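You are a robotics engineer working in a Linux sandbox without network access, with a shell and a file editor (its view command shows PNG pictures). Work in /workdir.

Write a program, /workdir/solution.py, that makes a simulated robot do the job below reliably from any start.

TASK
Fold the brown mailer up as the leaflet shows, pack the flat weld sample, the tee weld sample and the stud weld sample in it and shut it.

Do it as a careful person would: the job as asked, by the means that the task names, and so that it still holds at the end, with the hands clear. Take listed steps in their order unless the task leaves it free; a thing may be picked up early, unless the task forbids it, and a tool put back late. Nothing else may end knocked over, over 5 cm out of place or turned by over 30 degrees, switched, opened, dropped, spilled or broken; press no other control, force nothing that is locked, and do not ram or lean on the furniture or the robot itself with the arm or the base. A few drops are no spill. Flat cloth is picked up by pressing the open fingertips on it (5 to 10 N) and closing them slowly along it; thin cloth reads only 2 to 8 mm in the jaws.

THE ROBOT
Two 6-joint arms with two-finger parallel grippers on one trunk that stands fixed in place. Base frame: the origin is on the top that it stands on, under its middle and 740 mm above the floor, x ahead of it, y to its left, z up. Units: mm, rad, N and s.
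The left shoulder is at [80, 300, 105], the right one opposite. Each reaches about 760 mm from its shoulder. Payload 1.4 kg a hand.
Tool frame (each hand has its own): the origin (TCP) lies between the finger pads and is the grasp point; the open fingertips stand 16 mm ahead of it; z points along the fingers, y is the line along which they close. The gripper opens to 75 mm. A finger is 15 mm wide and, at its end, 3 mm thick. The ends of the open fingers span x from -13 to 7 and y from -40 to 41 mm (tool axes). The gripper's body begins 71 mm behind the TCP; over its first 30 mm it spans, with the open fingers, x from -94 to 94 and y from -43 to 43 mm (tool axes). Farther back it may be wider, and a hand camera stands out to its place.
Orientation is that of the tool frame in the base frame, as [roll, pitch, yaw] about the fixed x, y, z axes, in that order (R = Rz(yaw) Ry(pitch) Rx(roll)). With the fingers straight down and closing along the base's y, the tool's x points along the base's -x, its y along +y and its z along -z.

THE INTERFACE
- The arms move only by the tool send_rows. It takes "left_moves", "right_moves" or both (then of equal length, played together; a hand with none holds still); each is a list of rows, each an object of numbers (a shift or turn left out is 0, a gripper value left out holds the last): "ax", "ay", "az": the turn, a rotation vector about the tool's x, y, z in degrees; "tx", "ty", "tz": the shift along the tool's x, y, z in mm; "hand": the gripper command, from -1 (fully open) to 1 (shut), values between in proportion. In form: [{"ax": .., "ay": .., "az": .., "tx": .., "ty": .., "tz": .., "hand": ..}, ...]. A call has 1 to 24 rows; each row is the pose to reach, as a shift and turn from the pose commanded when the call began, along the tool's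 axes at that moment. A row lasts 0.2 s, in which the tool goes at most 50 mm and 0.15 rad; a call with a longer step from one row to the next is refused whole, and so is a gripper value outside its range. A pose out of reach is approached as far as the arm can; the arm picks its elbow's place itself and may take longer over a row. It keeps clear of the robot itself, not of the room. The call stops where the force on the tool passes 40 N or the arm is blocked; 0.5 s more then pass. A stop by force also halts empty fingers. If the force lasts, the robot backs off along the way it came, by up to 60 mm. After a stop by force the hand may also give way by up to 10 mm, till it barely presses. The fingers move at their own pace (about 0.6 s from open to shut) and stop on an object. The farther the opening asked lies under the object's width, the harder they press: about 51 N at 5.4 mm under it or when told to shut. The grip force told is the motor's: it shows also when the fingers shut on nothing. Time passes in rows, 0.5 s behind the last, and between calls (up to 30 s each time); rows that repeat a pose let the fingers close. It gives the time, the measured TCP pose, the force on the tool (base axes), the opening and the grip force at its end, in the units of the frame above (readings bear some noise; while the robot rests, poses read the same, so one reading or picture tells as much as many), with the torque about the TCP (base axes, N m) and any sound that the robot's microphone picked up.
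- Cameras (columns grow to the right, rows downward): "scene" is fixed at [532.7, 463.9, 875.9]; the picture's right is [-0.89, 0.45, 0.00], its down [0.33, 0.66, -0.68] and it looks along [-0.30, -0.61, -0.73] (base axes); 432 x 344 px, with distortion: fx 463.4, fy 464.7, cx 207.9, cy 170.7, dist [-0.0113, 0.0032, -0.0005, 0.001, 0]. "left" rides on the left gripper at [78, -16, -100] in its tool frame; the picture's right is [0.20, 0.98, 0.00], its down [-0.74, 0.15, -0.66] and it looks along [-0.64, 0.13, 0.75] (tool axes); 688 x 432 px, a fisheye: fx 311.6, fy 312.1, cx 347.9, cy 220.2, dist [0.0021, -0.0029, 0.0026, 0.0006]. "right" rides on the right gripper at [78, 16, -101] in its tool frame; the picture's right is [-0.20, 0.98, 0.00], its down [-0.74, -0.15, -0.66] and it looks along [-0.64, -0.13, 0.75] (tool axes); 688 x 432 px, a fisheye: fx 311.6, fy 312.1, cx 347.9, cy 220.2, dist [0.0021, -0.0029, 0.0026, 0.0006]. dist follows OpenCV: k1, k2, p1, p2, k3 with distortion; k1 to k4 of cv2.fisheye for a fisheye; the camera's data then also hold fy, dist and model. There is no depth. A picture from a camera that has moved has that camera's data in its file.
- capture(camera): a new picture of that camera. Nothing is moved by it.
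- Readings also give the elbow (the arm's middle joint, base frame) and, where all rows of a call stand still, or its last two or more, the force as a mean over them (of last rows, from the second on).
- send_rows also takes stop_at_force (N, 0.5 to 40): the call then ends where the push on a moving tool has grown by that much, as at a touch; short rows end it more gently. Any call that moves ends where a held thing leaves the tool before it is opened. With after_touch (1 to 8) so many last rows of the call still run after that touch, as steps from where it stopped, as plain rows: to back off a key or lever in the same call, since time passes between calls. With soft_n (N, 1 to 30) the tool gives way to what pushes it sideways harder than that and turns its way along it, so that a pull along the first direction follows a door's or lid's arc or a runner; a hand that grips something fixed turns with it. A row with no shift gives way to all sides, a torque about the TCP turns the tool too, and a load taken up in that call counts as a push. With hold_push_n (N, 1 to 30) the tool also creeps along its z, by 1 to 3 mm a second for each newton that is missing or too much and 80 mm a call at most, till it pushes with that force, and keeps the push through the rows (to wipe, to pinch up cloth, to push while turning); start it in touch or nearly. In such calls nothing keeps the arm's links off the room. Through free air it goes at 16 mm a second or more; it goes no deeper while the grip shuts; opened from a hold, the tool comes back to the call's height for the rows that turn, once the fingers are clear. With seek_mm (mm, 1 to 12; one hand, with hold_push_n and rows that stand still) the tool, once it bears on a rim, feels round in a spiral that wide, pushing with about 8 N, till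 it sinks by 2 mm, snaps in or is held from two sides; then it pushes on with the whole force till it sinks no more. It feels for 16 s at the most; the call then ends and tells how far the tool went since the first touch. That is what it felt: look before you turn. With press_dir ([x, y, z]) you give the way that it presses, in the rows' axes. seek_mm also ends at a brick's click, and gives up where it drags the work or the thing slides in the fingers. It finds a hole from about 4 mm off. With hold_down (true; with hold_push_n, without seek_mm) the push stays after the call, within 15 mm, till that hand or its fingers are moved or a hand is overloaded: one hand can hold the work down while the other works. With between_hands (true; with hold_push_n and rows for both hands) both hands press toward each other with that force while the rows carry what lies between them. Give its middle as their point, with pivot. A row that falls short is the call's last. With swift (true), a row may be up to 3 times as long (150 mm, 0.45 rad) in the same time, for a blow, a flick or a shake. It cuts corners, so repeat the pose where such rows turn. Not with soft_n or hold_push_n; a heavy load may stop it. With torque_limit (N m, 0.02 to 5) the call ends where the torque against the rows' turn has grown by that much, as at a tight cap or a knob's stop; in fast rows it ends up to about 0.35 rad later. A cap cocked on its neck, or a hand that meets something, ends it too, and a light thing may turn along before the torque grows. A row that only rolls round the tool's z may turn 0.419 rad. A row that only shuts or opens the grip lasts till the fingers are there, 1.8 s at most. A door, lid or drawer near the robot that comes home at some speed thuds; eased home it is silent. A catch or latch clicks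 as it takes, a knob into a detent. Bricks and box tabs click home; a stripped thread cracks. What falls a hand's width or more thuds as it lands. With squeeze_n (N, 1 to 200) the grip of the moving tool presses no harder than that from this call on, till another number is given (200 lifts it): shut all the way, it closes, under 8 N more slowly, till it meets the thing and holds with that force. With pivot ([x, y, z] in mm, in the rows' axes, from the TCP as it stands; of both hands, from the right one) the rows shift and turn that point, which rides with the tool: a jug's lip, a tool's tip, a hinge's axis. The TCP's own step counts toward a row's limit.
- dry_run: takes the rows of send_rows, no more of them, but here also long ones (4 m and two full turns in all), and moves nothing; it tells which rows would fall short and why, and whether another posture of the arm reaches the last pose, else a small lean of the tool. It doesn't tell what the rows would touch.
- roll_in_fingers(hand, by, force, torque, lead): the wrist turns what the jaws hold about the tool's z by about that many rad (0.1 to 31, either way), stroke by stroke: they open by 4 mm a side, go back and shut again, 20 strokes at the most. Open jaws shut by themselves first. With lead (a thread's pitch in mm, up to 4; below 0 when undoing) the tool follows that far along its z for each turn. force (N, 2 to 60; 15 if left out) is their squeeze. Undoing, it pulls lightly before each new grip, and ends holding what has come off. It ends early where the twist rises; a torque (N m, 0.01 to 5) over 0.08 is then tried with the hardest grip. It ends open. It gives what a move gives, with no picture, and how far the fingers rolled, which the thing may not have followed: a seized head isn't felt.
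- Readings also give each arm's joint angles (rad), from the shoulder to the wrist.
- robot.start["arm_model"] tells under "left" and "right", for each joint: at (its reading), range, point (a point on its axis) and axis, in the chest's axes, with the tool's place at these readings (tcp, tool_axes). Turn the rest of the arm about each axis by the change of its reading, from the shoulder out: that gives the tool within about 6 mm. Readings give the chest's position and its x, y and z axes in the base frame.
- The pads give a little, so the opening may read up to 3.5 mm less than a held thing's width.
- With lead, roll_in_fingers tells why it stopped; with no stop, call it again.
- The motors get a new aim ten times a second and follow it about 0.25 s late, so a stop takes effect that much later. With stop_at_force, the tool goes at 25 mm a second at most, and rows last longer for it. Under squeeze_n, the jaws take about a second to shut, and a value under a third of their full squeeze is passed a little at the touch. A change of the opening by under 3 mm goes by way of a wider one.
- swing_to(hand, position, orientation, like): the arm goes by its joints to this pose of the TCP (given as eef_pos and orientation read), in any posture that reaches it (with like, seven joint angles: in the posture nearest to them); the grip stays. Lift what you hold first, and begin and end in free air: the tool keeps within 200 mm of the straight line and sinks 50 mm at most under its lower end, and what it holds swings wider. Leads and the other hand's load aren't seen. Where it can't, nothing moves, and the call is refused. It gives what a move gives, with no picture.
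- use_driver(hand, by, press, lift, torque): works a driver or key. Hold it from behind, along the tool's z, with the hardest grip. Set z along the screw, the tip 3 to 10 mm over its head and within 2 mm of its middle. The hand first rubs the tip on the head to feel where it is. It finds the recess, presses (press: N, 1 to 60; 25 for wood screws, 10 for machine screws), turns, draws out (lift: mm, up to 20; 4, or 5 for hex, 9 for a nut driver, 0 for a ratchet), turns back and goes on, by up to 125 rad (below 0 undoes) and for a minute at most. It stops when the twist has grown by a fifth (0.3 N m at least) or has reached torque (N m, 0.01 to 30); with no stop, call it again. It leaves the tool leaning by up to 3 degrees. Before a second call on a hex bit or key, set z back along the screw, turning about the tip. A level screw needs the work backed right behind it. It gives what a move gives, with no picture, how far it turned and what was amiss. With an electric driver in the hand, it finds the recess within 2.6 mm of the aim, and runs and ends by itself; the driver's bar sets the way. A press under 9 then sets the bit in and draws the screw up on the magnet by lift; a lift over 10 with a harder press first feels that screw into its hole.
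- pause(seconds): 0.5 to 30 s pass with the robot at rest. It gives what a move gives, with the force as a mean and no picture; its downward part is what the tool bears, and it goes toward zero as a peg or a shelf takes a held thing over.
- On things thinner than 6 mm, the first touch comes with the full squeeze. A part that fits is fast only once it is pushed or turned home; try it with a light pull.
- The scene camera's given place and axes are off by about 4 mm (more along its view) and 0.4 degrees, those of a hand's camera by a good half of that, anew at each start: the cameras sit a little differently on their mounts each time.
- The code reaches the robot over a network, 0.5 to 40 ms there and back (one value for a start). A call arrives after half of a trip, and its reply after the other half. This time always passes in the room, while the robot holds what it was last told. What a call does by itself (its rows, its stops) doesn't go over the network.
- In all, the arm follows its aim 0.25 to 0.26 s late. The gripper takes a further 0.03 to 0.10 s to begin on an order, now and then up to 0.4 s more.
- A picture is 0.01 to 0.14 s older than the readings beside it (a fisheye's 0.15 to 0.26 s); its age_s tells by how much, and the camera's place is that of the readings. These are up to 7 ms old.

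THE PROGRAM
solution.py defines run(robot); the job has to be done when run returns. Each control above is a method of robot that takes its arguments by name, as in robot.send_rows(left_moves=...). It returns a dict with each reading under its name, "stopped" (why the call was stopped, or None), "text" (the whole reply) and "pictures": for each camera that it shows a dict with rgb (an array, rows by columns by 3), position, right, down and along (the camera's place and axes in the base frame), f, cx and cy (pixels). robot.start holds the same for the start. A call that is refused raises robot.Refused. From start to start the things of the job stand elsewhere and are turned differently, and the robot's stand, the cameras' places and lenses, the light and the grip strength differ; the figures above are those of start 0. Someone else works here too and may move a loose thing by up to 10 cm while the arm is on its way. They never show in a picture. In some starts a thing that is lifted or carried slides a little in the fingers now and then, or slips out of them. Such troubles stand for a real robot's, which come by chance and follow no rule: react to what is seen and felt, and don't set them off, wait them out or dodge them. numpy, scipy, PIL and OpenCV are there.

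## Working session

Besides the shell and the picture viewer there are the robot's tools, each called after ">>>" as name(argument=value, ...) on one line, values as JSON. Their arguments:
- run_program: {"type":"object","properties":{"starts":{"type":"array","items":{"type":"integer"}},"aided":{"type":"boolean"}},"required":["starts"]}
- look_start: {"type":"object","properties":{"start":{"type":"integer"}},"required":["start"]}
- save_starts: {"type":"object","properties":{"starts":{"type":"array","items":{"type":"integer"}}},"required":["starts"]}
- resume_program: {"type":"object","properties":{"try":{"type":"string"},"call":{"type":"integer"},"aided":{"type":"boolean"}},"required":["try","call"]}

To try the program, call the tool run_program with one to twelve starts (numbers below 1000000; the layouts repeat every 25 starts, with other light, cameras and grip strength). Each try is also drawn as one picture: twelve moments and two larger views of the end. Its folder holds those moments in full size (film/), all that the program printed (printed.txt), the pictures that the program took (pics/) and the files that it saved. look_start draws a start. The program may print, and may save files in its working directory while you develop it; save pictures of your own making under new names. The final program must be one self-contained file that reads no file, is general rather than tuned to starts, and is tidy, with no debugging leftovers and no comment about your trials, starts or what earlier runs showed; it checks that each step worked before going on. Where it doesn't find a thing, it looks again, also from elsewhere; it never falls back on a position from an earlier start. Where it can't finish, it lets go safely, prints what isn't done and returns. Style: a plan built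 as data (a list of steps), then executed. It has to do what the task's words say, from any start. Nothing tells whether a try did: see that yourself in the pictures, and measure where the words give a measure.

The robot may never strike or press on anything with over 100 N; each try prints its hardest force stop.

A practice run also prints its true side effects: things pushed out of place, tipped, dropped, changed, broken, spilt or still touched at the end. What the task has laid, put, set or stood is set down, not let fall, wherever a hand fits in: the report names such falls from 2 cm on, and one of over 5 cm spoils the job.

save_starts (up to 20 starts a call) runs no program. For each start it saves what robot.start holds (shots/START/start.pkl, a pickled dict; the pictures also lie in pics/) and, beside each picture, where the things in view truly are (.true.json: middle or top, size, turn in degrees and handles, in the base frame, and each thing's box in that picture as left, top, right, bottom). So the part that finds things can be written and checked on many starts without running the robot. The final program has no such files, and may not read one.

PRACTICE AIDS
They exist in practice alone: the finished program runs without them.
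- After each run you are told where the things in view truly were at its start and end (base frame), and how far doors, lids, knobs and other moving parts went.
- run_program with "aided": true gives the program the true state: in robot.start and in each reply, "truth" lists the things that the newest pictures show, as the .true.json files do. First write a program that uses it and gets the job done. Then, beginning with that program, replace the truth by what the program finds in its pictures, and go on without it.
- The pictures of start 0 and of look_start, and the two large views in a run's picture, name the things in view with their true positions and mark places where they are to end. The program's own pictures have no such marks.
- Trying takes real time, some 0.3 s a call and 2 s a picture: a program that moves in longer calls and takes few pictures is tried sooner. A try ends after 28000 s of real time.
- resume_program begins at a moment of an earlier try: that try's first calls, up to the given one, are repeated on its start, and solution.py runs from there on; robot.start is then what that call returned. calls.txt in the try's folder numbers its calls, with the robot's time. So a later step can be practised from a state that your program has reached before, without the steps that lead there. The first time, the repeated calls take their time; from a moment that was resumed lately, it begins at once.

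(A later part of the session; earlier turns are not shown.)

```bash
cd /workdir; cat src/g_job.py
```

```text
# ---------------------------------------------------------------- folding

# Places (x, y, turn) at which both arms reach the mailer for each part of the work.
FOR_FLAPS, FOR_FIRST_SIDE, FOR_SECOND_SIDE = (270, 0, 90), (268, -20, 232), (268, -30, 303)
FOR_PACKING, FOR_TUCK, FOR_LID = (268, 0, 270), (270, -170, 270), (240, 0, 290)
# name: (creases, length, how far inside the crease the card is pinned, where along it that may be, the hand's lean)
FLAPS = {"front": (["front"], 61, 11, (25, -25, 50, -50), 0)}
for side, sign in (("+", 1), ("-", -1)):
    FLAPS |= {"back ear" + side: (["back ear" + side], 48, 12, (-5 * sign, -sign), 0),
              "inner" + side: (["top" + side, "inner" + side], 59.3, 2, [32 * sign], -16 * sign)}


def astride(crease, at, tilt, width, inside):
    """The inner fingertip on the parent panel by a crease, the jaws spanning the flap, tilted over it."""
    return crease @ shift(-inside, at, CARD / 2) @ fold(tilt) @ pose((width / 2, 0, 0), -UP, ALONG)


def clasp(crease, at, angle, radius):
    """The jaws about a flap, pointing at its crease."""
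    return crease @ shift(0, at, 0) @ fold(angle) @ pose((radius, 0, 0), (-1, 0, 0), ALONG)


def path(here, goal):
    """Frames on the way from one place on the table to another."""
    way = np.r_[np.subtract(goal, here)[:2], wrap(goal[2] - here[2])]
    return [planar(*(here + way * part)) for part in np.linspace(0, 1, 7)]


def on_ridge(mailer, side, outer, top, inner, tilt):
    """The closed fingertips flat on the crease above a side's inner wall, the hand tilted outward."""
    sign = int(side + "1")
    wall = mailer.but({"outer" + side: outer, "top" + side: top, "inner" + side: inner}).flap("inner" + side)
    out, _, up = (mailer.crease("outer" + side) @ fold(-tilt) @ turn((1, 0, 0), 5 * sign))[:3, :3].T
    return pose(apply(wall, (6.5, -8 * sign, -CARD / 2)) + 5.5 * out, -up, -out)


def over_side(mailer, side, outer, bend, depth=34):
    """The jaws over a side whose two walls are bent against each other, leaning clear of the lid; and their opening."""
    wall = mailer.but({"outer" + side: outer, "top" + side: bend / 2, "inner" + side: bend / 2}).flap("inner" + side)
    tilt = 90 - max(bend, 90) / 2
    out, _, up = (mailer.crease("outer" + side) @ fold(-tilt))[:3, :3].T
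    finger, width = apply(wall, (depth, (depth / 2 - 23) * int(side + "1"), -CARD / 2)), 9 + 2 * depth * sind(tilt)
    return pose(finger + out * width / 2, -up, -mailer.frame[:3, 1]) @ turn(ALONG, -33), width


def curl(crease, angle, radius, lean, facing, behind):
    """One fingertip pushes a flap round, the other is some way behind its parent panel; and the jaws' opening."""
    x, _, z = apply(fold(angle), (radius, 0, -CARD / 2))
    pad = z - np.clip((90 - angle) / 10, 0, 3)
    width = max(pad, 10) + CARD + behind
    point = (x + 5.5 * abs(sind(lean)), 0, pad - width / 2)
    return crease @ pose(point, (-cosd(lean), sind(lean), 0), facing * np.sign(lean) * ALONG), width


def over_lid(mailer, sign, back, lid, tuck, reach):
    """The jaws over the lid's front crease, one fingertip on the tuck flap and one on the lid; and their opening."""
    mailer = mailer.but({"back": back, "lid": lid, "tuck": tuck})
    _, front, z = apply(inverse(mailer.frame) @ mailer.flap("tuck"), (reach, 0, -CARD / 2))
    _, y, top = apply(inverse(mailer.frame) @ mailer.crease("tuck"), (0, 0, -CARD / 2))
    rear = y + max(0, (top - z) * np.tan(np.radians(back + lid - 90))) + np.interp(tuck, (95, 112), (15, 0))
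    out = np.array([sign, 0.0, 0.0])
    point = 20 * out + (0, (front + rear) / 2, z + 2.7)
    return mailer.frame @ pose(point, -UP * cosd(30) - out * sind(30), -out), rear - front


class Job:
    def __init__(self, robot):
        self.rig = Rig(robot)
        self.eyes = Eyes(self.rig)
        self.eyes.state[PART["place"]] = 300, 0, 0
        self.lookouts = [(hand, bearing, roll) for hand in HANDS
                         for bearing, roll in ((0, -90), (0, 90), (0, 0), (-45, -70), (45, 70), (-45, 45), (45, -45))]
        self.picked_at = None

    @property
    def mailer(self):
        return self.eyes.mailer

    def see(self, hand):
        """Looks at the mailer from where a hand stands, else from farther back and with the fixed camera."""
        rig, eyes, here = self.rig, self.eyes, self.rig.arms[hand].goal
        if eyes.look(hand):
            return
        rig.move(hand, [here @ shift(z=-45)], push=rig.push[hand], rest=1)
        eyes.disturb(8, 4)
        eyes.loosen([name for name, angle in self.mailer.angles.items() if angle > 10 or name == "lid"], 4.1)
        if not (eyes.look(hand) or eyes.look("scene") and eyes.look(hand)):
            raise Trouble("the mailer isn't where it was")

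    def approach(self, hand, where, width=None, blind=False, **options):
        """Goes to a pose near the mailer and looks, until the pose that follows from the look is at hand."""
        rig = self.rig
        for _ in range(3):
            rig.travel(hand, where(), width, **options)
            (self.eyes.look if blind else self.see)(hand)
            mm, degrees = apart(rig.arms[hand].goal, where())
            if mm < 25 and degrees < 12:
                return
        rig.travel(hand, where(), width, **options)

    def look_around(self):
        """Takes the hands to one place after another from which they see the table. Yields the hand each time."""
        rig = self.rig
        for _ in list(self.lookouts):
            hand, bearing, roll = self.lookouts.pop(0)
            self.lookouts.append((hand, bearing, roll))
            ahead = apply(turn(UP, bearing), AHEAD)
            tip = pose(rig.arms[hand].foot + 260 * ahead + 160 * UP, 0.2 * ahead - UP, -apply(turn(UP, roll), ahead))
            if rig.room(hand, [tip], ()) > 8:
                rig.make_way(hand, [tip])
                rig.travel(hand, tip, 6, over=150)
                yield hand

    def find_mailer(self):
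        eyes = self.eyes
        for hand in HANDS:
            eyes.see_fingers(View(self.rig.robot.start["pictures"][hand]), hand)
        cameras = chain(["scene"], (camera for hand in self.look_around() for camera in ("scene", hand)))
        if not any(eyes.locate(eyes.take(camera), camera, 480, 180) for camera in cameras):
            raise Trouble("the mailer isn't to be seen")
        eyes.tell_arms()

    def circle(self, hand):
        """Looks at the mailer from one side after another. Yields each time whether it was recognised."""
        rig, foot = self.rig, self.rig.arms[hand].foot
        for roll, tilt, back in ((0, 8, 70), (80, 12, 60), (0, 35, 200), (-80, 12, 60)):
            aim = apply(self.mailer.frame, (0, 40, 0))
            ahead = unit(aim - foot)
            facing = apply(turn(UP, roll), ahead)
            away = aim - back * facing - foot
            reaches = sorted(range(220, 500, 40), key=lambda reach: abs(reach - np.linalg.norm(away)))
            tips = (pose(foot + unit(away) * reach + 130 * UP, ahead * sind(lean) - UP * cosd(lean), -facing)
                    for reach in reaches for lean in (tilt, tilt + 12))
            tip = next((tip for tip in tips if rig.room(hand, [tip], (), 75) > 12), None)
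            if tip is not None:
                rig.make_way(hand, [tip])
                rig.travel(hand, tip, 75, over=120)
                yield self.eyes.look(hand)

    def survey(self, hand):
        """Looks at the mailer from several sides, which shows how far the arm's readings are off."""
        for seen in self.circle(hand):
            if seen:
                self.eyes.note_table()
        if self.eyes.unaimed(hand):
            raise Trouble("the %s hand's camera doesn't show the mailer" % hand)

    def let_go(self, hand):
        """Ends a hand's push and its grip, and draws it back and up."""
        rig, arm = self.rig, self.rig.arms[hand]
        if len(arm.load):
            rig.travel(hand, shift(z=12) @ self.picked_at, over=100)
            rig.move(hand, [self.picked_at], mm=4, rest=2)
            arm.load = POLE[:0]
        if arm.gripping:
            rig.move(hand, [arm.goal])
            rig.grip(hand, arm.width + 24)
            rig.move(hand, [arm.goal @ shift(z=-55)])
        rig.rise(hand, OVER)
        self.eyes.disturb(2, 1)

    def recover(self, creases):
        """Lets go and looks at the mailer anew, taking little for granted about these creases."""
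        for hand in HANDS:
            self.let_go(hand)
        self.eyes.disturb(8, 4)
        self.eyes.loosen(creases, 18)
        self.eyes.look("scene")
        for hand in HANDS:
            any(self.circle(hand))

    def drag(self, goal, slack=12):
        """Takes the mailer to a place by its front wall, unless it is there. Gives whether it did."""
        for attempt in range(4):
            here = self.mailer.place
            way = np.r_[np.subtract(goal, here)[:2], wrap(goal[2] - here[2])]
            if max(np.hypot(*way[:2]), 3 * abs(way[2])) < (max(slack, 24) if attempt else slack):
                return attempt > 0
            hand = self.take_by_front(here + way / 2 if abs(way[2]) > 115 else goal)
            self.rig.grip(hand, 50)
            self.rig.rise(hand, 90)
            self.see(hand)
        raise Trouble("the mailer doesn't follow the hand")

    def take_by_front(self, goal, hands=HANDS, spots=(25, -25, 48, -48)):
        """Grips the front wall and takes the mailer to a place. Gives the hand, which holds on."""
        rig, places = self.rig, path(self.mailer.place, goal)
        holds = {at: clasp(CREASE["front"], at, 90, 38) for at in spots}
        hand, at, flip = rig.choose({at: [place @ hold for place in places] for at, hold in holds.items()}, hands)
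        rig.make_way(hand, [place @ holds[at] @ flip for place in places], self.swept(places))
        self.approach(hand, lambda: shift(z=50) @ self.mailer.frame @ holds[at] @ flip, 60)
        places = path(self.mailer.place, goal)
        radius = self.grab(hand, self.mailer.crease("front") @ shift(y=at), flip, self.mailer.angles["front"], 61)
        if not 1 < rig.arms[hand].width < 4.5:
            raise Trouble("the %s hand has missed the front wall" % hand)
        hold = clasp(CREASE["front"], at, 90, radius) @ flip
        before = rig.arms[hand].tip()
        rig.move(hand, [shift(z=2) @ place @ hold for place in places[1:]] + [places[-1] @ hold], mm=22, degrees=5,
                 rest=1)
        self.eyes.carried(rig.arms[hand].tip() @ inverse(before))
        self.eyes.tell_arms()
        return hand

    def hold_front(self, hand, goal):
        """Takes the mailer to a place by its front wall and holds it down there."""
        self.take_by_front(goal, [hand], [48 * self.rig.arms[hand].side])
        self.rig.move(hand, [self.rig.arms[hand].tip()], push=-14 * UP, rest=1)

    def raise_flap(self, name, wanted, place=None, hands=HANDS):
        """Prises a flat flap up with one hand and creases it, so that it stands by itself."""
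        rig, (names, length, inside, spots, lean) = self.rig, FLAPS[name]
        ends, hand = (151, 143, 132, 120) if wanted > 32 else (90,), None

        def bent():
            return sum(self.mailer.angles[n] for n in names)

        for attempt in range(8):
            if bent() > wanted:
                return
            if place and self.drag(place, 22) or not hand:
                crease = self.mailer.crease(name)
                ways = {(at, end): [tip @ turn(ALONG, lean) for tip in (
                    astride(crease, at, -3, 75, inside), astride(crease, at, 46, 55, inside),
                    clasp(crease, at, 90, length - 20), clasp(crease, at, end, length - 20))]
                    for end in ends if end > wanted + 55 for at in spots}
                hand, (at, end), flip = rig.choose(ways, hands, names)
                rig.make_way(hand, [tip @ flip for tip in ways[at, end]])
                flip = turn(ALONG, lean) @ flip
                self.approach(hand, lambda: shift(z=70) @ astride(self.mailer.crease(name), at, 0, 75, 10) @ flip, 75)
            crease = self.mailer.but(dict.fromkeys(names, 0)).crease(name) @ shift(y=at)
            if bent() < 32:
                guess = self.prise(hand, crease, flip, bent(), length, inside)
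                self.eyes.loosen(names[:-1], 3)
            else:
                guess = self.overfold(hand, crease, flip, bent(), length, end)
            self.eyes.expect(name, guess, 8 if guess < 60 else 14)
            if name == "front" and guess > 70:
                for ear in ("front ear+", "front ear-"):
                    self.eyes.expect(ear, -12, 5)
            self.eyes.disturb(5, 1.5)
            rig.move(hand, [shift(z=45 + 0.5 * guess) @ astride(crease, 0, 0, 75, 5) @ flip], 75)
            self.see(hand)
        raise Trouble("the %s doesn't stay up" % name)

    def prise(self, hand, crease, flip, angle, length, inside):
        """One finger pins the card by the crease and the other lifts the flap's edge. Gives the likely set."""
        rig, arm, down = self.rig, self.rig.arms[hand], -19 * UP
        reach = length * cosd(angle)
        inside = min(inside, 69.5 - reach)
        opening = min(75, reach + inside + 7)

        def at(tilt, width):
            return astride(crease, 0, tilt, width, inside) @ flip

        rig.move(hand, [shift(z=10 + length * sind(angle)) @ at(-3, opening)], opening, rest=1)
        rig.settle(hand)
        rig.move(hand, [shift(z=3) @ at(-3, opening)], mm=8)
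        rig.move(hand, [at(-3, opening)], push=down, mm=4, rest=1)
        shut = reach - 18
        rig.grip(hand, shut, 14 if angle < 12 else 10)
        for tilt in (20, 33, 46) if angle < 12 else (25, 46):
            rig.move(hand, [at(tilt, arm.width)], push=down, degrees=3)
            if arm.width < shut + 4:
                break
        else:
            rig.wait(6)
        rig.move(hand, [arm.goal], push=0.4 * down)
        widths = np.linspace(arm.width, 75, int((75 - arm.width) / 4) + 2)[1:]
        rig.move(hand, [at(tilt, width) for width in widths], widths, push=0.4 * down, rest=1, squeeze_n=200)
        rig.move(hand, [shift(z=15) @ at(tilt, 75)])
        return 0.6 * (angle + tilt) - 3

    def grab(self, hand, crease, flip, angle, length):
        """Closes the rising jaws on a slanting flap's end, which stands it up. Gives the radius of the grip."""
        rig, arm, angle = self.rig, self.rig.arms[hand], min(angle, 88)

        def at(slant, overlap):
            tip = length * sind(slant) - overlap
            middle = (tip * cosd(slant) / sind(slant) + length * cosd(slant)) / 2
            return crease @ pose((middle, 0, tip), -UP, ALONG) @ flip

        height = max(4, length * sind(angle) - 22)
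        slants = np.linspace(angle, 90, 60)
        spans = 2.5 + (length * sind(slants) - height) * cosd(slants) / sind(slants)
        overlap = length * sind(angle) - height
        rig.move(hand, [shift(z=overlap + 8) @ at(angle, overlap), at(angle, overlap)],
                 np.clip(spans[0] + 24, 42, 75), rest=1)
        width = rig.grip(hand, max(0, spans[0] - 9), 9)
        slant = slants[np.abs(spans - width).argmin()]
        overlap = min(26, length * sind(slant) - height)
        widths = np.linspace(max(width, 3), 3, int(width / 3.5) + 2)[1:]
        tips = [at(np.degrees(np.arctan2(overlap, width - 3)), overlap) for width in widths]
        rig.move(hand, tips, np.maximum(widths - 5, 0), mm=8, squeeze_n=16)
        for _ in range(3):
            if not 3.4 < rig.grip(hand, 0) < 12:
                break
            rig.move(hand, [shift(z=3) @ arm.goal], rest=1)
            overlap -= 3
        return length - overlap

    def overfold(self, hand, crease, flip, angle, length, end):
        """Folds a flap far over between the jaws and holds it till its crease has set. Gives the likely set."""
        rig = self.rig
        radius = self.grab(hand, crease, flip, angle, length)
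        caught = 1.2 < rig.arms[hand].width < 3.9
        if caught:
            arc = [clasp(crease, 0, a, radius) @ flip for a in np.linspace(90, end, 5)]
            rig.move(hand, arc[1:], degrees=5.1)
            rig.wait(14)
            rig.move(hand, arc[-2::-1], degrees=7.7)
        rig.grip(hand, 50)
        rig.rise(hand, length + 15)
        return 0.58 * end if caught else angle + 5

    def pin(self, hand, side):
        """Holds the mailer down with a hand's closed fingertips on a flat side."""
        rig, out = self.rig, int(side + "1") * AHEAD
        spot = pose(128 * out + (0, 20, CARD + 2), -UP * cosd(28) - out * sind(28), out)
        rig.rise(other(hand), OVER)
        rig.make_way(hand, [self.mailer.frame @ spot])
        self.approach(hand, lambda: shift(z=90) @ self.mailer.frame @ spot, 0)
        rig.move(hand, [shift(z=14) @ self.mailer.frame @ spot], rest=1)
        rig.settle(hand)
        rig.move(hand, [shift(z=3) @ self.mailer.frame @ spot], mm=8)
        rig.move(hand, [self.mailer.frame @ spot], push=-22 * UP, mm=4, rest=1)

    def take_hold(self, hand, hold, width, name, thickness=CARD, **options):
        """Comes in along the fingers and grips a panel, at a pose that is worked out anew after a look."""
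        rig = self.rig
        rig.make_way(hand, [hold()])
        self.approach(hand, lambda: hold() @ shift(z=-60), width, **options)
        rig.move(hand, [hold() @ shift(z=-32)], rest=1)
        rig.settle(hand)
        rig.move(hand, [hold()], mm=16, rest=1)
        if not -2 < rig.grip(hand, 0) - thickness < 3:
            raise Trouble("the %s hand has missed the %s" % (hand, name))

    def ear_hold(self, wall, side, lean, facing, angles):
        """The jaws about an ear, leaning away from its wall."""
        mailer = self.mailer.but(angles)
        ear, up = mailer.flap(wall + " ear" + side), mailer.flap(wall)[:3, 0]
        out = ear[:3, 0]
        point = ear[:3, 3] + (27 * out if wall == "back" else 31 * out + 9 * up)
        return pose(point, -up * cosd(lean) - out * sind(lean), facing * out)

    def fold_ear(self, hand, side):
        """Grips a front ear from above and turns it in far enough to stay square to its wall."""
        rig, name = self.rig, "front ear" + side

        def hold(angle=None):
            return self.ear_hold("front", side, 22, 1, {name: max(0, self.mailer.angles[name]) if angle is None else angle})

        if self.mailer.angles[name] > 76:
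            return
        self.drag(FOR_FLAPS, 20)
        self.pin(other(hand), OPPOSITE[side])
        self.take_hold(hand, hold, 50, name)
        rig.move(hand, [hold(angle) for angle in np.linspace(max(0, self.mailer.angles[name]), 153, 10)[1:]], degrees=7.7)
        rig.wait(14)
        rig.move(hand, [hold(angle) for angle in np.linspace(153, 92, 5)[1:]], degrees=7.7, rest=1)
        rig.grip(hand, 24)
        self.eyes.expect(name, 88, 12)
        self.eyes.loosen(["front"], 2)
        rig.rise(hand, 110)
        self.let_go(other(hand))
        self.see(hand)
        if self.mailer.angles[name] < 76:
            raise Trouble("the %s doesn't stay in" % name)

    def hold_back(self, hand, side):
        """Stands the back wall up by an ear and holds the mailer down with it."""
        rig, name = self.rig, "back ear" + side

        def hold(*angles):
            return self.ear_hold("back", side, 45, 1, dict(zip(("back", name), angles)))

        rig.make_way(hand, [hold(angle, 88) for angle in (0, 45, 90)])
        self.take_hold(hand, hold, 40, name)
        rig.move(hand, [hold(angle, 88) for angle in np.linspace(self.mailer.angles["back"], 90, 8)[1:]], push=-6 * UP,
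                 degrees=5)
        rig.move(hand, [hold(90, 76)], push=-16 * UP, rest=1)
        self.eyes.expect("back", 89, 3)
        self.eyes.expect(name, 77, 3)
        self.eyes.disturb(4, 3)
        self.eyes.tell_arms()

    def side_at(self, side, outer, inner):
        """The inner wall's frame, for the outer wall's angle and the fold between the two."""
        return self.mailer.but({"outer" + side: outer, "top" + side: 0, "inner" + side: inner}).flap("inner" + side)

    def hoist(self, hand, side):
        """Grips a side's raised edge and stands the outer wall against the ears."""
        rig, name, at = self.rig, "inner" + side, -10 * int(side + "1")
        flip = turn(UP, 180 * (side == "+")) @ turn(ALONG, -28)
        names, length = FLAPS[name][:2]
        self.approach(hand, lambda: shift(z=80) @ astride(self.mailer.crease("top" + side), at, 0, 75, 0) @ flip, 75)
        rig.settle(hand)
        angle = sum(self.mailer.angles[n] for n in names)
        crease = self.mailer.but(dict.fromkeys(names, 0)).crease(name) @ shift(y=at)
        grip = clasp(np.eye(4), at, 0, self.grab(hand, crease, flip, angle, length)) @ flip
        if not 1.2 < rig.arms[hand].width < 3.9:
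            raise Trouble("the %s hand has missed the side" % hand)
        rig.move(hand, [self.side_at(side, a, 90 - 1.08 * a) @ grip for a in (15, 30, 50, 65, 78)],
                 push=-2 * crease[:3, 0], mm=12)
        rig.wait(6)
        rig.move(hand, [self.side_at(side, a, 90 - 1.08 * a) @ grip for a in (63, 48)], mm=15)
        self.eyes.expect("outer" + side, 43)
        self.eyes.expect(name, 36, 7)
        self.eyes.disturb(2, 2)
        rig.grip(hand, 50)
        rig.move(hand, [rig.arms[hand].goal @ shift(z=-50)])
        self.see(hand)

    def press_ridge(self, hand, side):
        """Pushes a side upright with the closed fingertips and bears down on it, which folds its narrow top."""
        rig, mailer = self.rig, self.mailer
        out = mailer.crease("outer" + side)[:3, 0]
        outer, top, inner = (mailer.angles[name + side] for name in ("outer", "top", "inner"))
        rig.travel(hand, shift(*(22 * out)) @ on_ridge(mailer, side, outer, top, inner, 38), 0, over=135)
        rig.settle(hand)
        rig.move(hand, [on_ridge(mailer, side, a, top, inner, 38) for a in np.linspace(outer, 90, 5)], mm=10, rest=1)
        rig.settle(hand)
        for top, tilt, down, inward in ((2, 30, 6, 2), (7, 24, 12, 5), (25, 20, 16, 7), (45, 16, 16, 7),
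                                        (65, 12, 14, 5), (85, 9, 14, 3)):
            tip = on_ridge(mailer, side, 90, top, 90 - tilt - top, tilt)
            rig.move(hand, [tip], push=-inward * out - down * UP, degrees=4, rest=1)
        rig.wait(8)
        rig.move(hand, [shift(z=10) @ tip, shift(*(30 * out + 60 * UP)) @ tip])
        self.eyes.expect("outer" + side, 52, 5)
        self.eyes.loosen(["back ear" + side, "front ear" + side], 3)
        self.eyes.expect("top" + side, 46, 6)
        self.eyes.loosen(["inner" + side], 5)
        self.eyes.disturb(2, 1)
        self.see(hand)

    def roll_in(self, hand, side):
        """Closes the jaws over a side, which rolls its inner wall in."""
        rig, mailer = self.rig, self.mailer
        out = mailer.crease("outer" + side)[:3, 0]
        outer, bend = mailer.angles["outer" + side], mailer.angles["top" + side] + mailer.angles["inner" + side]
        lifting = [over_side(mailer, side, *angles) for angles in np.linspace((outer, bend), (89, 92), 3)]
        rig.travel(hand, shift(*(12 * out + 15 * UP)) @ lifting[0][0], lifting[0][1], over=135)
        rig.settle(hand)
        closing = [over_side(mailer, side, 90, bend, np.interp(bend, (125, 160), (34, 50)))
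                   for bend in np.linspace(98, 180, 13)]
        rig.move(hand, *zip(*lifting), mm=10, rest=1)
        rig.move(hand, *zip(*closing), rest=1)
        if not 6 < rig.grip(hand, 0) < 14:
            raise Trouble("the side hasn't rolled in")
        rig.wait(5)
        for name, angle in (("outer", 90), ("top", 78), ("inner", 102), ("back ear", 90), ("front ear", 90)):
            self.eyes.expect(name + side, angle, 2)
        self.eyes.disturb(3, 2)

    def pinch_side(self, hand, side, depth):
        """Grips a rolled side from above."""
        self.take_hold(hand, lambda: over_side(self.mailer, side, 90, 180, depth)[0], 34, "side", 3 * CARD, over=110)

    def hold_side(self, hand, side, goal):
        """Takes the mailer to a place by a rolled side and holds it down there."""
        rig, arm = self.rig, self.rig.arms[hand]
        self.pinch_side(hand, side, 42)
        places = path(self.mailer.place, goal)
        hold = inverse(places[0]) @ arm.goal
        rig.make_way(hand, [place @ hold for place in places], self.swept(places))
        before = arm.tip()
        rig.move(hand, [shift(z=1.5) @ place @ hold for place in places], mm=22, degrees=5)
        rig.move(hand, [places[-1] @ hold], push=-14 * UP, rest=1)
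        self.eyes.carried(arm.tip() @ inverse(before), 2, 1)
        self.eyes.tell_arms()

    def seat(self, hand, side):
        """Bears down on a rolled side with the closed fingertips, so that its tab goes into the slot."""
        rig, out = self.rig, int(side + "1") * AHEAD
        spot = pose(82 * out + (0, -8, 63), 0.03 * out - UP, -out)
        rig.make_way(hand, [self.mailer.frame @ spot])
        rig.travel(hand, shift(z=20) @ self.mailer.frame @ spot, 0, over=110)
        rig.settle(hand)
        rig.move(hand, [shift(z=4) @ self.mailer.frame @ spot], mm=8)
        for force in (10, 18, 26):
            rig.move(hand, [self.mailer.frame @ spot], push=-force * UP, mm=2, rest=2)
        rig.rise(hand, 100)
        for name, angle in (("top", 88), ("inner", 92)):
            self.eyes.expect(name + side, angle, 2)

    def rolled(self, side):
        return self.mailer.angles["outer" + side] > 84 and self.mailer.angles["inner" + side] > 85

    def fold_side(self, hand, side):
        """Stands a side up against the ears, rolls its inner wall in and presses it down till its tab clicks."""
        rig, holder = self.rig, other(hand)
        rig.sounds.clear()
        if not self.rolled(side):
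            if self.rolled(OPPOSITE[side]):
                self.hold_side(holder, OPPOSITE[side], FOR_SECOND_SIDE)
            else:
                self.drag(FOR_FIRST_SIDE)
                self.hold_back(holder, OPPOSITE[side])
            if self.mailer.angles["outer" + side] < 30:
                self.hoist(hand, side)
            if self.mailer.angles["top" + side] < 30:
                self.press_ridge(hand, side)
            self.roll_in(hand, side)
            self.let_go(holder)
            self.let_go(hand)
            self.eyes.expect("back", 83, 3)
            self.see(hand)
        for attempt in range(3):
            if attempt:
                self.pinch_side(hand, side, 50)
                self.let_go(hand)
            self.seat(hand, side)
            self.see(hand)
            if "click" in rig.sounds:
                return
        print("The %s hand heard no click from its side's tab." % hand)

    def swept(self, places):
        """The points that the mailer's tall parts pass, as spheres."""
        tall = apply(inverse(self.mailer.frame), [point for point in outline(self.mailer) if point[2] > 40])[::4]
        return np.vstack([np.c_[apply(place, tall), np.zeros(len(tall))] for place in places])
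```

```bash
cd /workdir; cat src/h_pack.py src/i_shut.py src/y_plan.py dev/devtail.py; cat /tmp/e1.py
```

```text
    def find_sample(self, name):
        """Where a sample lies on the table. Looks around for it if that isn't known."""
        eyes, lookouts = self.eyes, self.look_around()
        while eyes.sample(name) is None:
            hand = next(lookouts, None)
            if not hand:
                raise Trouble("the %s sample isn't to be seen" % name)
            eyes.glance(hand)
            eyes.note_table()
        return eyes.sample(name)

    def reach(self, hand, place):
        return np.hypot(*(place[:2] - self.rig.arms[hand].foot[:2]))

    def pick(self, hand, name):
        """Grips a sample from above and lifts it. Gives the fingertips' pose in the sample's frame."""
        rig, eyes, arm, (across, weight, along) = self.rig, self.eyes, self.rig.arms[hand], SAMPLES[name]

        def grasp(tilt):
            tip = planar(*eyes.sample(name)) @ pose((along, 0, 4), -UP, AHEAD)
            tip = turn(np.cross(tip[:3, 3] - arm.foot, UP), tilt, tip[:3, 3]) @ tip
            return shift(z=abs(tip[2, 1]) * (across / 2 + 6)) @ tip

        for _ in range(4):
            place = self.find_sample(name)
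            least = max(0, 0.2 * (self.reach(hand, place) - 420))
            _, tilt, flip = rig.choose({tilt: [grasp(tilt)] for tilt in (least, least + 6, -8, -15)}, [hand], (), 60)
            hover = grasp(tilt) @ flip @ shift(z=-70)
            rig.make_way(hand, [grasp(tilt) @ flip])
            rig.travel(hand, hover, across + 34)
            eyes.glance(hand)
            fit, seen = eyes.samples_in(eyes.plan(place, 220, 5)).get(name, (0, None))
            eyes.sightings[name] = [(1, seen)] if fit > 0.55 else []
            if fit > 0.55 and max(np.hypot(*np.subtract(seen, place)[:2]), abs(wrap(seen[2] - place[2], 180))) < 20:
                break
        else:
            raise Trouble("the %s sample isn't where it was seen" % name)
        flip = min((np.eye(4), HALF_TURN), key=lambda flip: apart(grasp(tilt) @ flip, hover)[1])
        tip = self.picked_at = grasp(tilt) @ flip
        rig.move(hand, [tip @ shift(z=-28)], rest=1)
        rig.settle(hand)
        rig.move(hand, [tip], mm=12, rest=1)
        rig.grip(hand, 0)
        self.check_grip(hand, name)
        arm.load = np.array([(x, 0, 11, 16) for x in (-36, -12, 12, 36)], float)
        rig.move(hand, [tip @ shift(z=-20)], push=weight * UP, mm=10)
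        fingers = tip[:3, 2] @ planar(*seen)[:3, :3] * (1, 0, 1)
        return pose((along, 0, 4), fingers, flip[0, 0] * AHEAD)

    def check_grip(self, hand, name):
        arm = self.rig.arms[hand]
        if abs(arm.width - SAMPLES[name][0] + 1) > 3.5:
            arm.load = POLE[:0]
            self.eyes.sightings[name] = []
            raise Trouble("the %s sample isn't in the %s hand" % (name, hand))

    def set_down(self, hand, name, goal):
        """Lowers the sample in a hand till the fingertips are at a pose, and lets go of it."""
        rig, (across, weight, _) = self.rig, SAMPLES[name]
        self.check_grip(hand, name)
        rig.settle(hand)
        rig.move(hand, [goal @ shift(z=-10)], push=weight * UP, mm=14, rest=1)
        rig.settle(hand)
        self.check_grip(hand, name)
        rig.move(hand, [goal], mm=3, rest=2)
        rig.arms[hand].load = POLE[:0]
        rig.grip(hand, across + 8)
        rig.move(hand, [goal @ shift(z=-25), goal @ shift(z=-85)], mm=14)

    def in_the_way(self, points):
        """Which points of the table the hands or the flat blank will pass over while it is folded."""
        taken = np.linalg.norm(points[..., :2] - FOR_FLAPS[:2], axis=-1) < 250
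        for place in path(self.mailer.place, FOR_FLAPS) + path(FOR_FLAPS, FOR_FIRST_SIDE):
            flat = apply(inverse(place), points)[..., :2]
            for hull in HULLS.values():
                taken |= (flat @ hull[:, :2].T + hull[:, 2]).max(-1) < 32
        return taken

    def free_spot(self, name, place):
        """A hand that reaches a sample, and a place for it on bare table and out of the way; or None."""
        rig, eyes, options = self.rig, self.eyes, []
        known = [footprint(k, eyes.sample(k)) for k in SAMPLES if k != name and eyes.sample(k) is not None]
        nearest = min(self.reach(hand, place) for hand in HANDS)
        for hand in (hand for hand in HANDS if self.reach(hand, place) <= max(nearest, 530)):
            x, y, _ = rig.arms[hand].foot
            spots = np.array([(x + reach * cosd(bearing), y + reach * sind(bearing), bearing + yaw)
                              for reach in range(170, 380, 15) for bearing in range(-90, 91, 5) for yaw in (0, 90)])
            points = np.array([footprint(name, spot) for spot in spots])
            room = eyes.free(points).min(1)
            for others in known:
                room = np.minimum(room, np.linalg.norm(points[:, :, None] - others, axis=3).min((1, 2)) - 22)
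            cost = (0.02 * np.linalg.norm(spots[:, :2] - place[:2], axis=1) + 0.1 * max(0, self.reach(hand, place) - 420)
                    + 0.04 * np.abs(np.hypot(spots[:, 0] - x, spots[:, 1] - y) - 270) - np.minimum(room, 26)
                    - 0.06 * np.linalg.norm(spots[:, :2] - FOR_FLAPS[:2], axis=1).clip(0, 400))
            usable = (room > 12) & ~self.in_the_way(points).any(1)
            options += [(price, hand, tuple(spot)) for price, spot in zip(cost[usable], spots[usable])]
        for _, hand, spot in sorted(options)[:40]:
            tip = planar(*spot) @ pose(4 * UP, -UP, AHEAD)
            if max(rig.room(hand, [tip @ flip], (), 60) for flip in (np.eye(4), HALF_TURN)) > 15:
                return hand, spot
        return None

    def clear_away(self, name):
        """Sets a sample aside if it lies where the mailer is to be folded, or nearly out of reach."""
        rig, eyes, lookouts = self.rig, self.eyes, self.look_around()
        place = self.find_sample(name)
        if not self.in_the_way(footprint(name, place)).any() and min(self.reach(hand, place) for hand in HANDS) < 440:
            return
        while not self.free_spot(name, place):
            hand = next(lookouts, None)
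            if not hand:
                raise Trouble("there is no free place for the %s sample" % name)
            eyes.glance(hand)
            eyes.note_table()
        hand, spot = self.free_spot(name, place)
        hold = self.pick(hand, name)
        spot = max((np.add(spot, (0, 0, half)) for half in (0, 180)),
                   key=lambda spot: rig.room(hand, [planar(*spot) @ hold], (), 60))
        rig.make_way(hand, [planar(*spot) @ hold])
        rig.travel(hand, shift(z=40) @ planar(*spot) @ hold, over=48, push=SAMPLES[name][1] * UP)
        self.set_down(hand, name, planar(*spot) @ hold)
        eyes.sightings[name] = [(1, tuple(spot))]
        eyes.disturb(2, 1)

    def pack(self, name, x, y, roll):
        """Lays a sample on the mailer's floor, x toward the hand that brought the tee or brings this one."""
        rig, eyes = self.rig, self.eyes
        self.drag(FOR_PACKING, 18)
        hand = min(HANDS, key=lambda hand: self.reach(hand, self.find_sample(name)))
        side = rig.arms[hand].side
        x *= np.sign(eyes.packed["tee"][0]) if "tee" in eyes.packed else side
        hold = self.pick(hand, name)
        hold = turn(UP, 180 * (hold[0, 0] * side < 0)) @ hold

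        def goal():
            return self.mailer.frame @ shift(x, y - 15, CARD) @ turn(AHEAD, roll) @ shift(y=15) @ hold

        rig.make_way(hand, [goal()])
        self.approach(hand, lambda: goal() @ shift(z=-85), over=100, push=SAMPLES[name][1] * UP)
        self.set_down(hand, name, goal())
        eyes.sightings[name] = []
        self.see(hand)
        if eyes.sample_inside(name) is None:
            print("The %s sample was set down in the mailer, but the picture doesn't show it clearly." % name)
        eyes.packed[name] = (x, y, 0) if eyes.sample_inside(name) is None else eyes.sample_inside(name)

    def fold_tuck(self, hand, side):
        """Grips the upright tuck flap from the side and rolls it over till its crease has set."""
        rig, sign = self.rig, -int(side + "1")

        def hold(angle=None):
            mailer = self.mailer.but({} if angle is None else {"tuck": angle, "lid": -angle / 11})
            return mailer.flap("tuck") @ pose((36, 54 * sign, 0), (-sind(12), -sign * cosd(12), 0), np.array([-1.0, 0, 0]))

        if self.mailer.angles["tuck"] > 62:
            return
        self.drag(FOR_TUCK)
        self.take_hold(hand, hold, 50, "tuck flap", blind=True)
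        rig.move(hand, [hold(angle) for angle in np.linspace(self.mailer.angles["tuck"], 140, 8)[1:]], degrees=7.7)
        rig.wait(14)
        if not rig.arms[hand].gripping:
            raise Trouble("the tuck flap has slipped from the %s hand" % hand)
        rig.move(hand, [hold(angle) for angle in np.linspace(140, 84, 4)[1:]], degrees=7.7, rest=1)
        rig.grip(hand, 30)
        rig.move(hand, [hold(84) @ shift(z=-70)])
        self.eyes.expect("tuck", 77)
        self.eyes.loosen(["lid"], 5)
        self.eyes.disturb(4, 2)
        self.eyes.look("scene")

    def fold_wing(self, hand, side):
        """Folds a wing in, far enough for it to pass inside the side wall."""
        if self.mailer.angles["wing" + side] > 86.5:
            return
        self.hold_front(other(hand), FOR_PACKING)
        for _ in range(3):
            self.curl_wing(hand, side)
            if self.mailer.angles["wing" + side] > 86.5:
                break
        self.let_go(other(hand))
        if self.mailer.angles["wing" + side] < 82:
            raise Trouble("the wing doesn't stay in")

    def curl_wing(self, hand, side):
        """Curls a wing far round between the jaws and holds it till its crease has set. The lid gives way to that."""
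        rig, name, sign = self.rig, "wing" + side, int(side + "1")
        first = min(self.mailer.angles[name], 80) - 16

        def at(angle, given=1):
            given *= np.interp(angle, (45, 90), (1, 0.35))
            crease = between(self.mailer.crease(name), self.mailer.but({"back": 91, "lid": 5}).crease(name), given)
            return curl(crease @ shift(y=-13 * sign), angle, np.interp(angle, (50, 90), (38, 33)), -38 * sign, -1,
                        np.interp(angle, (120, 147), (22, 0)))

        rig.make_way(hand, [at(angle)[0] for angle in (0, 90, 146)])
        self.approach(hand, lambda: at(first, 0)[0] @ shift(z=-50), at(first)[1], over=130)
        rig.move(hand, [at(first, 0)[0] @ shift(z=-36)], rest=1)
        rig.settle(hand)
        rig.move(hand, [at(first, 0)[0]], mm=15)
        for angles in ((0, 10, 20), (32, 44, 56), (68, 80, 90, 100)):
            if angles[0] > first:
                push = 3.5 * self.mailer.but({name: angles[-1]}).flap(name)[:3, 2]
                rig.move(hand, *zip(*map(at, angles)), push=push, mm=10, rest=1)
        rig.move(hand, *zip(*map(at, (112, 124, 136, 147, 154, 160))), mm=10, rest=1)
        rig.wait(14)
        rig.move(hand, *zip(*map(at, (130, 110, 90, 70))), mm=12)
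        rig.move(hand, [at(70)[0] @ shift(z=-60)])
        self.eyes.expect(name, 70, 20)
        self.eyes.loosen(["lid", "back"], 4.1)
        self.eyes.disturb(4, 2)
        self.see(hand)

    def shut(self, hand, side):
        """Curls the tuck flap over, brings the lid down with it between the jaws and presses the lid home."""
        rig, sign = self.rig, int(side + "1")

        def curling():
            back, lid, tuck = (self.mailer.angles[name] for name in ("back", "lid", "tuck"))
            return [over_lid(self.mailer, sign, back, *angles, 33)
                    for angles in np.linspace((lid, min(tuck, 100) - 9), (min(lid, 44), 114), 6)]

        if self.mailer.angles["lid"] > 80:
            return
        self.drag(FOR_LID, 18)
        rig.make_way(hand, [tip for tip, _ in curling()[::5]])
        self.approach(hand, lambda: curling()[0][0] @ shift(z=-40), curling()[0][1], over=curling()[0][0][2, 3] + 25)
        rig.settle(hand)
        rig.move(hand, *zip(*curling()), mm=12, rest=1)
        first = np.clip(self.mailer.angles["lid"], 6, 44)
        down = [over_lid(self.mailer, sign, 90, lid, 114, np.interp(lid, (44, 71), (33, 18)))
                for lid in np.linspace(first, 71, 9)]
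        for part in (down[:3], down[3:6], down[6:]):
            rig.move(hand, *zip(*part), push=-4 * UP, mm=10, rest=1)
        rig.settle(hand)
        tip, width = down[-1]
        lid = self.mailer.but({"back": 90, "lid": 71}).flap("lid")
        finger = apply(inverse(lid), tip[:3, 3] + width / 2 * self.mailer.frame[:3, 1])
        home = [rigid(tip[:3, :3], apply(lid @ fold(angle - 71), finger) - 37 * self.mailer.frame[:3, 1])
                for angle in (74, 79, 84, 90)]
        rig.move(hand, home, 74, push=-8 * UP, mm=6, rest=1)
        rig.move(hand, home[-1:], push=-10 * UP, rest=1)
        rig.wait(15)
        rig.rise(hand, 130)
        self.eyes.expect("back", 91, 1)
        self.eyes.expect("lid", 70, 22)
        self.eyes.expect("tuck", 85, 15)
        self.eyes.disturb(4, 2)
        self.see(hand)
        if self.mailer.angles["lid"] < 80:
            raise Trouble("the lid has sprung open")


# ---------------------------------------------------------------- the plan

# (what is done, the creases that may be anywhere if it fails, the action, its values)
PLAN = [
    ("find the mailer", [], Job.find_mailer),
    ("aim the right hand", [], Job.survey, "right"),
    ("aim the left hand", [], Job.survey, "left"),
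    ("clear the flat sample away", [], Job.clear_away, "flat"),
    ("clear the tee sample away", [], Job.clear_away, "tee"),
    ("clear the stud sample away", [], Job.clear_away, "stud"),
    ("raise the front wall", ["front"], Job.raise_flap, "front", 55),
    ("square the front wall", ["front"], Job.raise_flap, "front", 80, FOR_FLAPS),
    ("raise the first side's edge", ["inner+"], Job.raise_flap, "inner+", 32, FOR_FLAPS),
    ("raise the second side's edge", ["inner-"], Job.raise_flap, "inner-", 32, FOR_FLAPS),
    ("fold the first back ear", ["back ear+"], Job.raise_flap, "back ear+", 82, FOR_FLAPS),
    ("fold the second back ear", ["back ear-"], Job.raise_flap, "back ear-", 82, FOR_FLAPS),
    ("fold the first front ear", ["front ear+"], Job.fold_ear, "left", "+"),
    ("fold the second front ear", ["front ear-"], Job.fold_ear, "right", "-"),
    ("fold the back wall and one side", ["back", "outer-", "top-", "inner-"], Job.fold_side, "left", "-"),
    ("fold the other side", ["outer+", "top+", "inner+"], Job.fold_side, "right", "+"),
    ("pack the flat sample", [], Job.pack, "flat", 10, 31, 20),
    ("pack the tee sample", [], Job.pack, "tee", 41, -16, 0),
    ("pack the stud sample", [], Job.pack, "stud", -22, -16, 0),
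    ("fold the tuck flap", ["lid", "tuck"], Job.fold_tuck, "left", "-"),
    ("fold the first wing", ["wing-"], Job.fold_wing, "left", "-"),
    ("fold the second wing", ["wing+"], Job.fold_wing, "right", "+"),
    ("shut the lid", ["lid", "tuck"], Job.shut, "right", "+"),
]
ATTEMPTS = 4


def carry_out(job, what, loose, action, *values):
    """Does a step, if need be several times. Gives whether it worked."""
    for attempt in range(ATTEMPTS):
        try:
            if attempt:
                job.recover(loose)
            action(job, *values)
            return True
        except (Trouble, job.rig.robot.Refused) as trouble:
            print("Trying to %s: %s." % (what, trouble))
    return False


def run(robot):
    job = Job(robot)
    for index, step in enumerate(PLAN):
        if not carry_out(job, *step):
            for hand in HANDS:
                with suppress(Trouble, robot.Refused):
                    job.let_go(hand)
            print("Not done: " + "; ".join(step[0] for step in PLAN[index:]) + ".")
            return
    print("The mailer is folded, packed and shut.")

# ================= DEV =================
import pickle, os
np.set_printoptions(suppress=True, precision=1, linewidth=200)
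LOG=open('log.txt','w')
def print(*a): LOG.write(' '.join(str(x) for x in a)+'\n'); LOG.flush()
NAMES={'front wall':'front','back wall':'back','lid':'lid','tuck flap':'tuck'}
for _s,_n in(('+','right'),('-','left')): NAMES.update({f'{_n} lid wing':'wing'+_s,f'{_n} back ear':'back ear'+_s,f'{_n} front ear':'front ear'+_s,f'{_n} outer wall':'outer'+_s,f'{_n} wall top':'top'+_s,f'{_n} inner wall':'inner'+_s})
CAL={3:dict(right=[0.37,-0.35,1.4,-0.36,0.23,0.03],left=[-1.03,1.58,-1.44,4.2,3.87,0.97])}
class Dev: truth=Mailer(); things={}; seen=set(); shots=[]; marks=[]; calls=0; clock=0; shown={}; V=1; tilt=0; z=2
def note_truth(r):
    if 'truth' not in r: return
    Dev.seen=set()
    place,angles=Dev.truth.place,Dev.truth.angles
    for t in r['truth']:
        n=t['name'].replace('brown mailer ',''); Dev.things[n]=t
        if n in NAMES: angles[NAMES[n]]=t['now']; Dev.seen.add(NAMES[n])
        if n=='brown mailer': place=np.array([*t['centre'][:2],t['yaw']],float); Dev.tilt=t['tilt']; Dev.z=t['centre'][2]; Dev.seen.add('floor')
    Dev.truth=Mailer(place,angles)
def changes():
    out=[]; p=Dev.truth.place; o=Dev.shown.get('p')
    if o is None or np.hypot(*(p-o)[:2])>1.5 or abs(p[2]-o[2])>1.5: Dev.shown['p']=p.copy(); out.append('M%d,%d,%d'%tuple(p))
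    if Dev.tilt>1 or Dev.z>3: out.append(f't{Dev.tilt}z{Dev.z:.0f}')
    for n,a in Dev.truth.angles.items():
        if abs(a-Dev.shown.get(n,0))>1.9: Dev.shown[n]=a; out.append(f"{n.replace('front ear','fe').replace('back ear','be')}={a:.0f}")
    for n in('flat','tee','stud'):
        t=Dev.things.get(n+' weld sample')
        if t:
            c=np.array(t['centre']); k=apply(inverse(Dev.truth.frame),c); inside=max(abs(k[0])-80,abs(k[1])-52)<0; c=k if inside else c
            if np.linalg.norm(c-Dev.shown.setdefault(n,c))>3: Dev.shown[n]=c; out.append('%s%s%s/%d/t%d'%(n,'@' if inside else ':',I(c),wrap(t['yaw']-inside*p[2]),t['tilt']))
    return ' '.join(out)
def I(v): return ','.join('%d'%round(x) for x in v)
_take=Rig.take
def take(s,r):
    Dev.reply=r; Dev.calls+=1; Dev.clock=r['clock']; note_truth(r); n=len(s.sounds); _take(s,r)
    odd=[(k,v) for k,v in r.items() if not k.startswith(('left_','right_','chest','clock','text','stopped','truth','pictures','stops so')) and 'allow a turn' not in k]
    if odd: print('  ',odd)
    return r
Rig.take=take
_send=Rig.send
def send(s,hand,frames,width=None,**o):
    a=s.arms[hand]; g=a.goal; stop=_send(s,hand,frames,width,**o); M=inverse(Dev.truth.frame); c=changes()
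    gap=clearance(s.arms['left'].spheres(),s.arms['right'].spheres())
    if Dev.V>1 or c or stop or gap<10: print(Dev.calls,hand[0],I(apply(M,g[:3,3])),'e',I(M[:3,:3]@(a.tip()[:3,3]-g[:3,3])),'F',I(M[:3,:3]@a.force),'w%.1f'%a.width,c,'GAP%d'%gap if gap<10 else '',('STOP '+stop[:90]) if stop else '')
    return stop
Rig.send=send
_wait=Rig.wait
def wait(s,t): _wait(s,t); c=changes(); c and print(Dev.calls,'wait',c)
Rig.wait=wait
def mark(job,label):
    rig=job.rig; label and print('==',Dev.calls,label,'t=%.0f'%Dev.clock)
    Dev.marks.append(dict(calls=Dev.calls,clock=Dev.clock,label=label,arms={h:dict(a.__dict__) for h,a in rig.arms.items()},push=dict(rig.push),eyes={k:v for k,v in job.eyes.__dict__.items() if k!='rig'},job={k:v for k,v in job.__dict__.items() if k not in('rig','eyes')},truth=(Dev.truth.place.copy(),dict(Dev.truth.angles)),things=dict(Dev.things)))
    Dev.marks[-1]=pickle.loads(pickle.dumps(Dev.marks[-1])); pickle.dump(Dev.marks,open('marks.pkl','wb'))
def begin(robot,run=None):
    import glob
    if run: robot.start.setdefault('arm_model',pickle.load(open('/workdir/shots/%d/start.pkl'%(int(run.split('start')[1])%25),'rb'))['arm_model'])
    note_truth(robot.start); job=Dev.job=Job(robot)
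    if run:
        m=[m for m in pickle.load(open(f'/workdir/runs/{run}/marks.pkl','rb')) if m['clock']<robot.start['clock']+.3][-1]
        for h,a in job.rig.arms.items(): a.__dict__.update(m['arms'][h])
        job.rig.push=m['push']; job.eyes.__dict__.update(m['eyes']); job.__dict__.update(m['job']); Dev.calls=m['calls']; Dev.truth=Mailer(*m['truth']); Dev.things=m['things']; note_truth(robot.start); Dev.clock=m['clock']; changes(); job.rig.mailer=job.mailer
    return job
def do(job,steps):
    try:
        for s in steps: getattr(job,s[0])(*s[1:]); mark(job,s[:3])
    except Trouble as e: print('TROUBLE',e); mark(job,'trouble')
_recover=Job.recover
def recover(s,c): print('TROUBLE recover'); mark(s,None); _recover(s,c); mark(s,'recovered')
Job.recover=recover
def plan(job,first=0,last=99):
    for k,step in list(enumerate(PLAN))[first:last]:
        if not carry_out(job,*step): mark(job,'GAVE UP %d'%k); return False
        mark(job,'%d %s'%(k,step[0]))
    return True
_in=Eyes.samples_in
def samples_in(s,p):
    f=_in(s,p); out=''
    for n,(fit,pl) in f.items():
        k=Dev.things.get(n+' weld sample')
        out+=' %s %.2f'%(n,fit)+(' d'+I([pl[0]-k['centre'][0],pl[1]-k['centre'][1],wrap(pl[2]-k['yaw']-(90 if n=='tee' else 0),PERIOD[n])]) if k else '')
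    print(Dev.calls,'samples',out); return f
Eyes.samples_in=samples_in
def etake(s,cam):
    rig=s.rig; rig.wait(0.5); s.age(cam); r=rig.robot.capture(camera=cam); Dev.calls+=1; note_truth(r); v=View(r['pictures'][cam],rig.spheres())
    Dev.shots.append(dict(call=Dev.calls,cam=cam,pic={k:v for k,v in r['pictures'][cam].items() if k!='rgb'},q={h:a.joints.copy() for h,a in rig.arms.items()},w={h:a.width for h,a in rig.arms.items()},truth=(Dev.truth.place.copy(),dict(Dev.truth.angles)),seen=set(Dev.seen),things=dict(Dev.things),prior=(s.state.copy(),s.doubt.copy())))
    pickle.dump(Dev.shots,open('shots.pkl','wb')); return v
Eyes.take=etake
_look=Eyes.look
def look(s,cam,*a,**k):
    ok=_look(s,cam,*a,**k); m=s.mailer; T=Dev.truth; Dev.shots[-1]['post']=(s.state.copy(),ok)
    bad=' '.join('%s:%.0f/%.0f'%(n,m.angles[n],T.angles[n]) for n in HINGES if n in Dev.seen and abs(m.angles[n]-T.angles[n])>2.5)
    d=m.place-T.place; d[2]=wrap(d[2])
    print(Dev.calls,'look',cam[0],'' if ok else 'FAILED','%d/%d'%tuple(np.sum(list(s.support.values()) or [(0,0)],0)),'d',I(d),bad,changes()); mark(Dev.job,None); return ok
Eyes.look=look

def which(robot): 
    S=[pickle.load(open('/workdir/shots/%d/start.pkl'%n,'rb')) for n in range(25)]
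    return min(range(25),key=lambda n:sum(np.abs(np.subtract(S[n][k],robot.start[k])).sum() for k in('left_eef_pos','right_eef_pos')))

def replay(job,step,n=1):
    """the first n calls of a step were already made in the resumed try"""
    rig=job.rig; real=rig.robot; left=[n]
    class Stub:
        def send_rows(s,**k):
            if not left[0]: raise StopIteration
            left[0]-=1; return real.start
    rig.robot=Stub()
    try: getattr(job,step[0])(*step[1:])
    except StopIteration: pass
    rig.robot=real
    for a in rig.arms.values(): a.goal=a.tip(a.solve(a.commanded,a.joints)[0]); print('# sync',np.round(apart(a.commanded,a.tcp),1))

import time
_route=Rig.route
def route(s,hand,last,over,width):
    t=time.process_time(); w=_route(s,hand,last,over,width); t=time.process_time()-t
    o=np.vstack([POLE,s.arms[other(hand)].spheres()]); m=min(s.margin(hand,q,width,o) for q in w)
    if t>1.5 or m<8: print('# route',hand[0],len(w),'rows margin %d, %.1fs'%(m,t))
    return w
Rig.route=route
def run(robot):
    job=begin(robot); plan(job)
```

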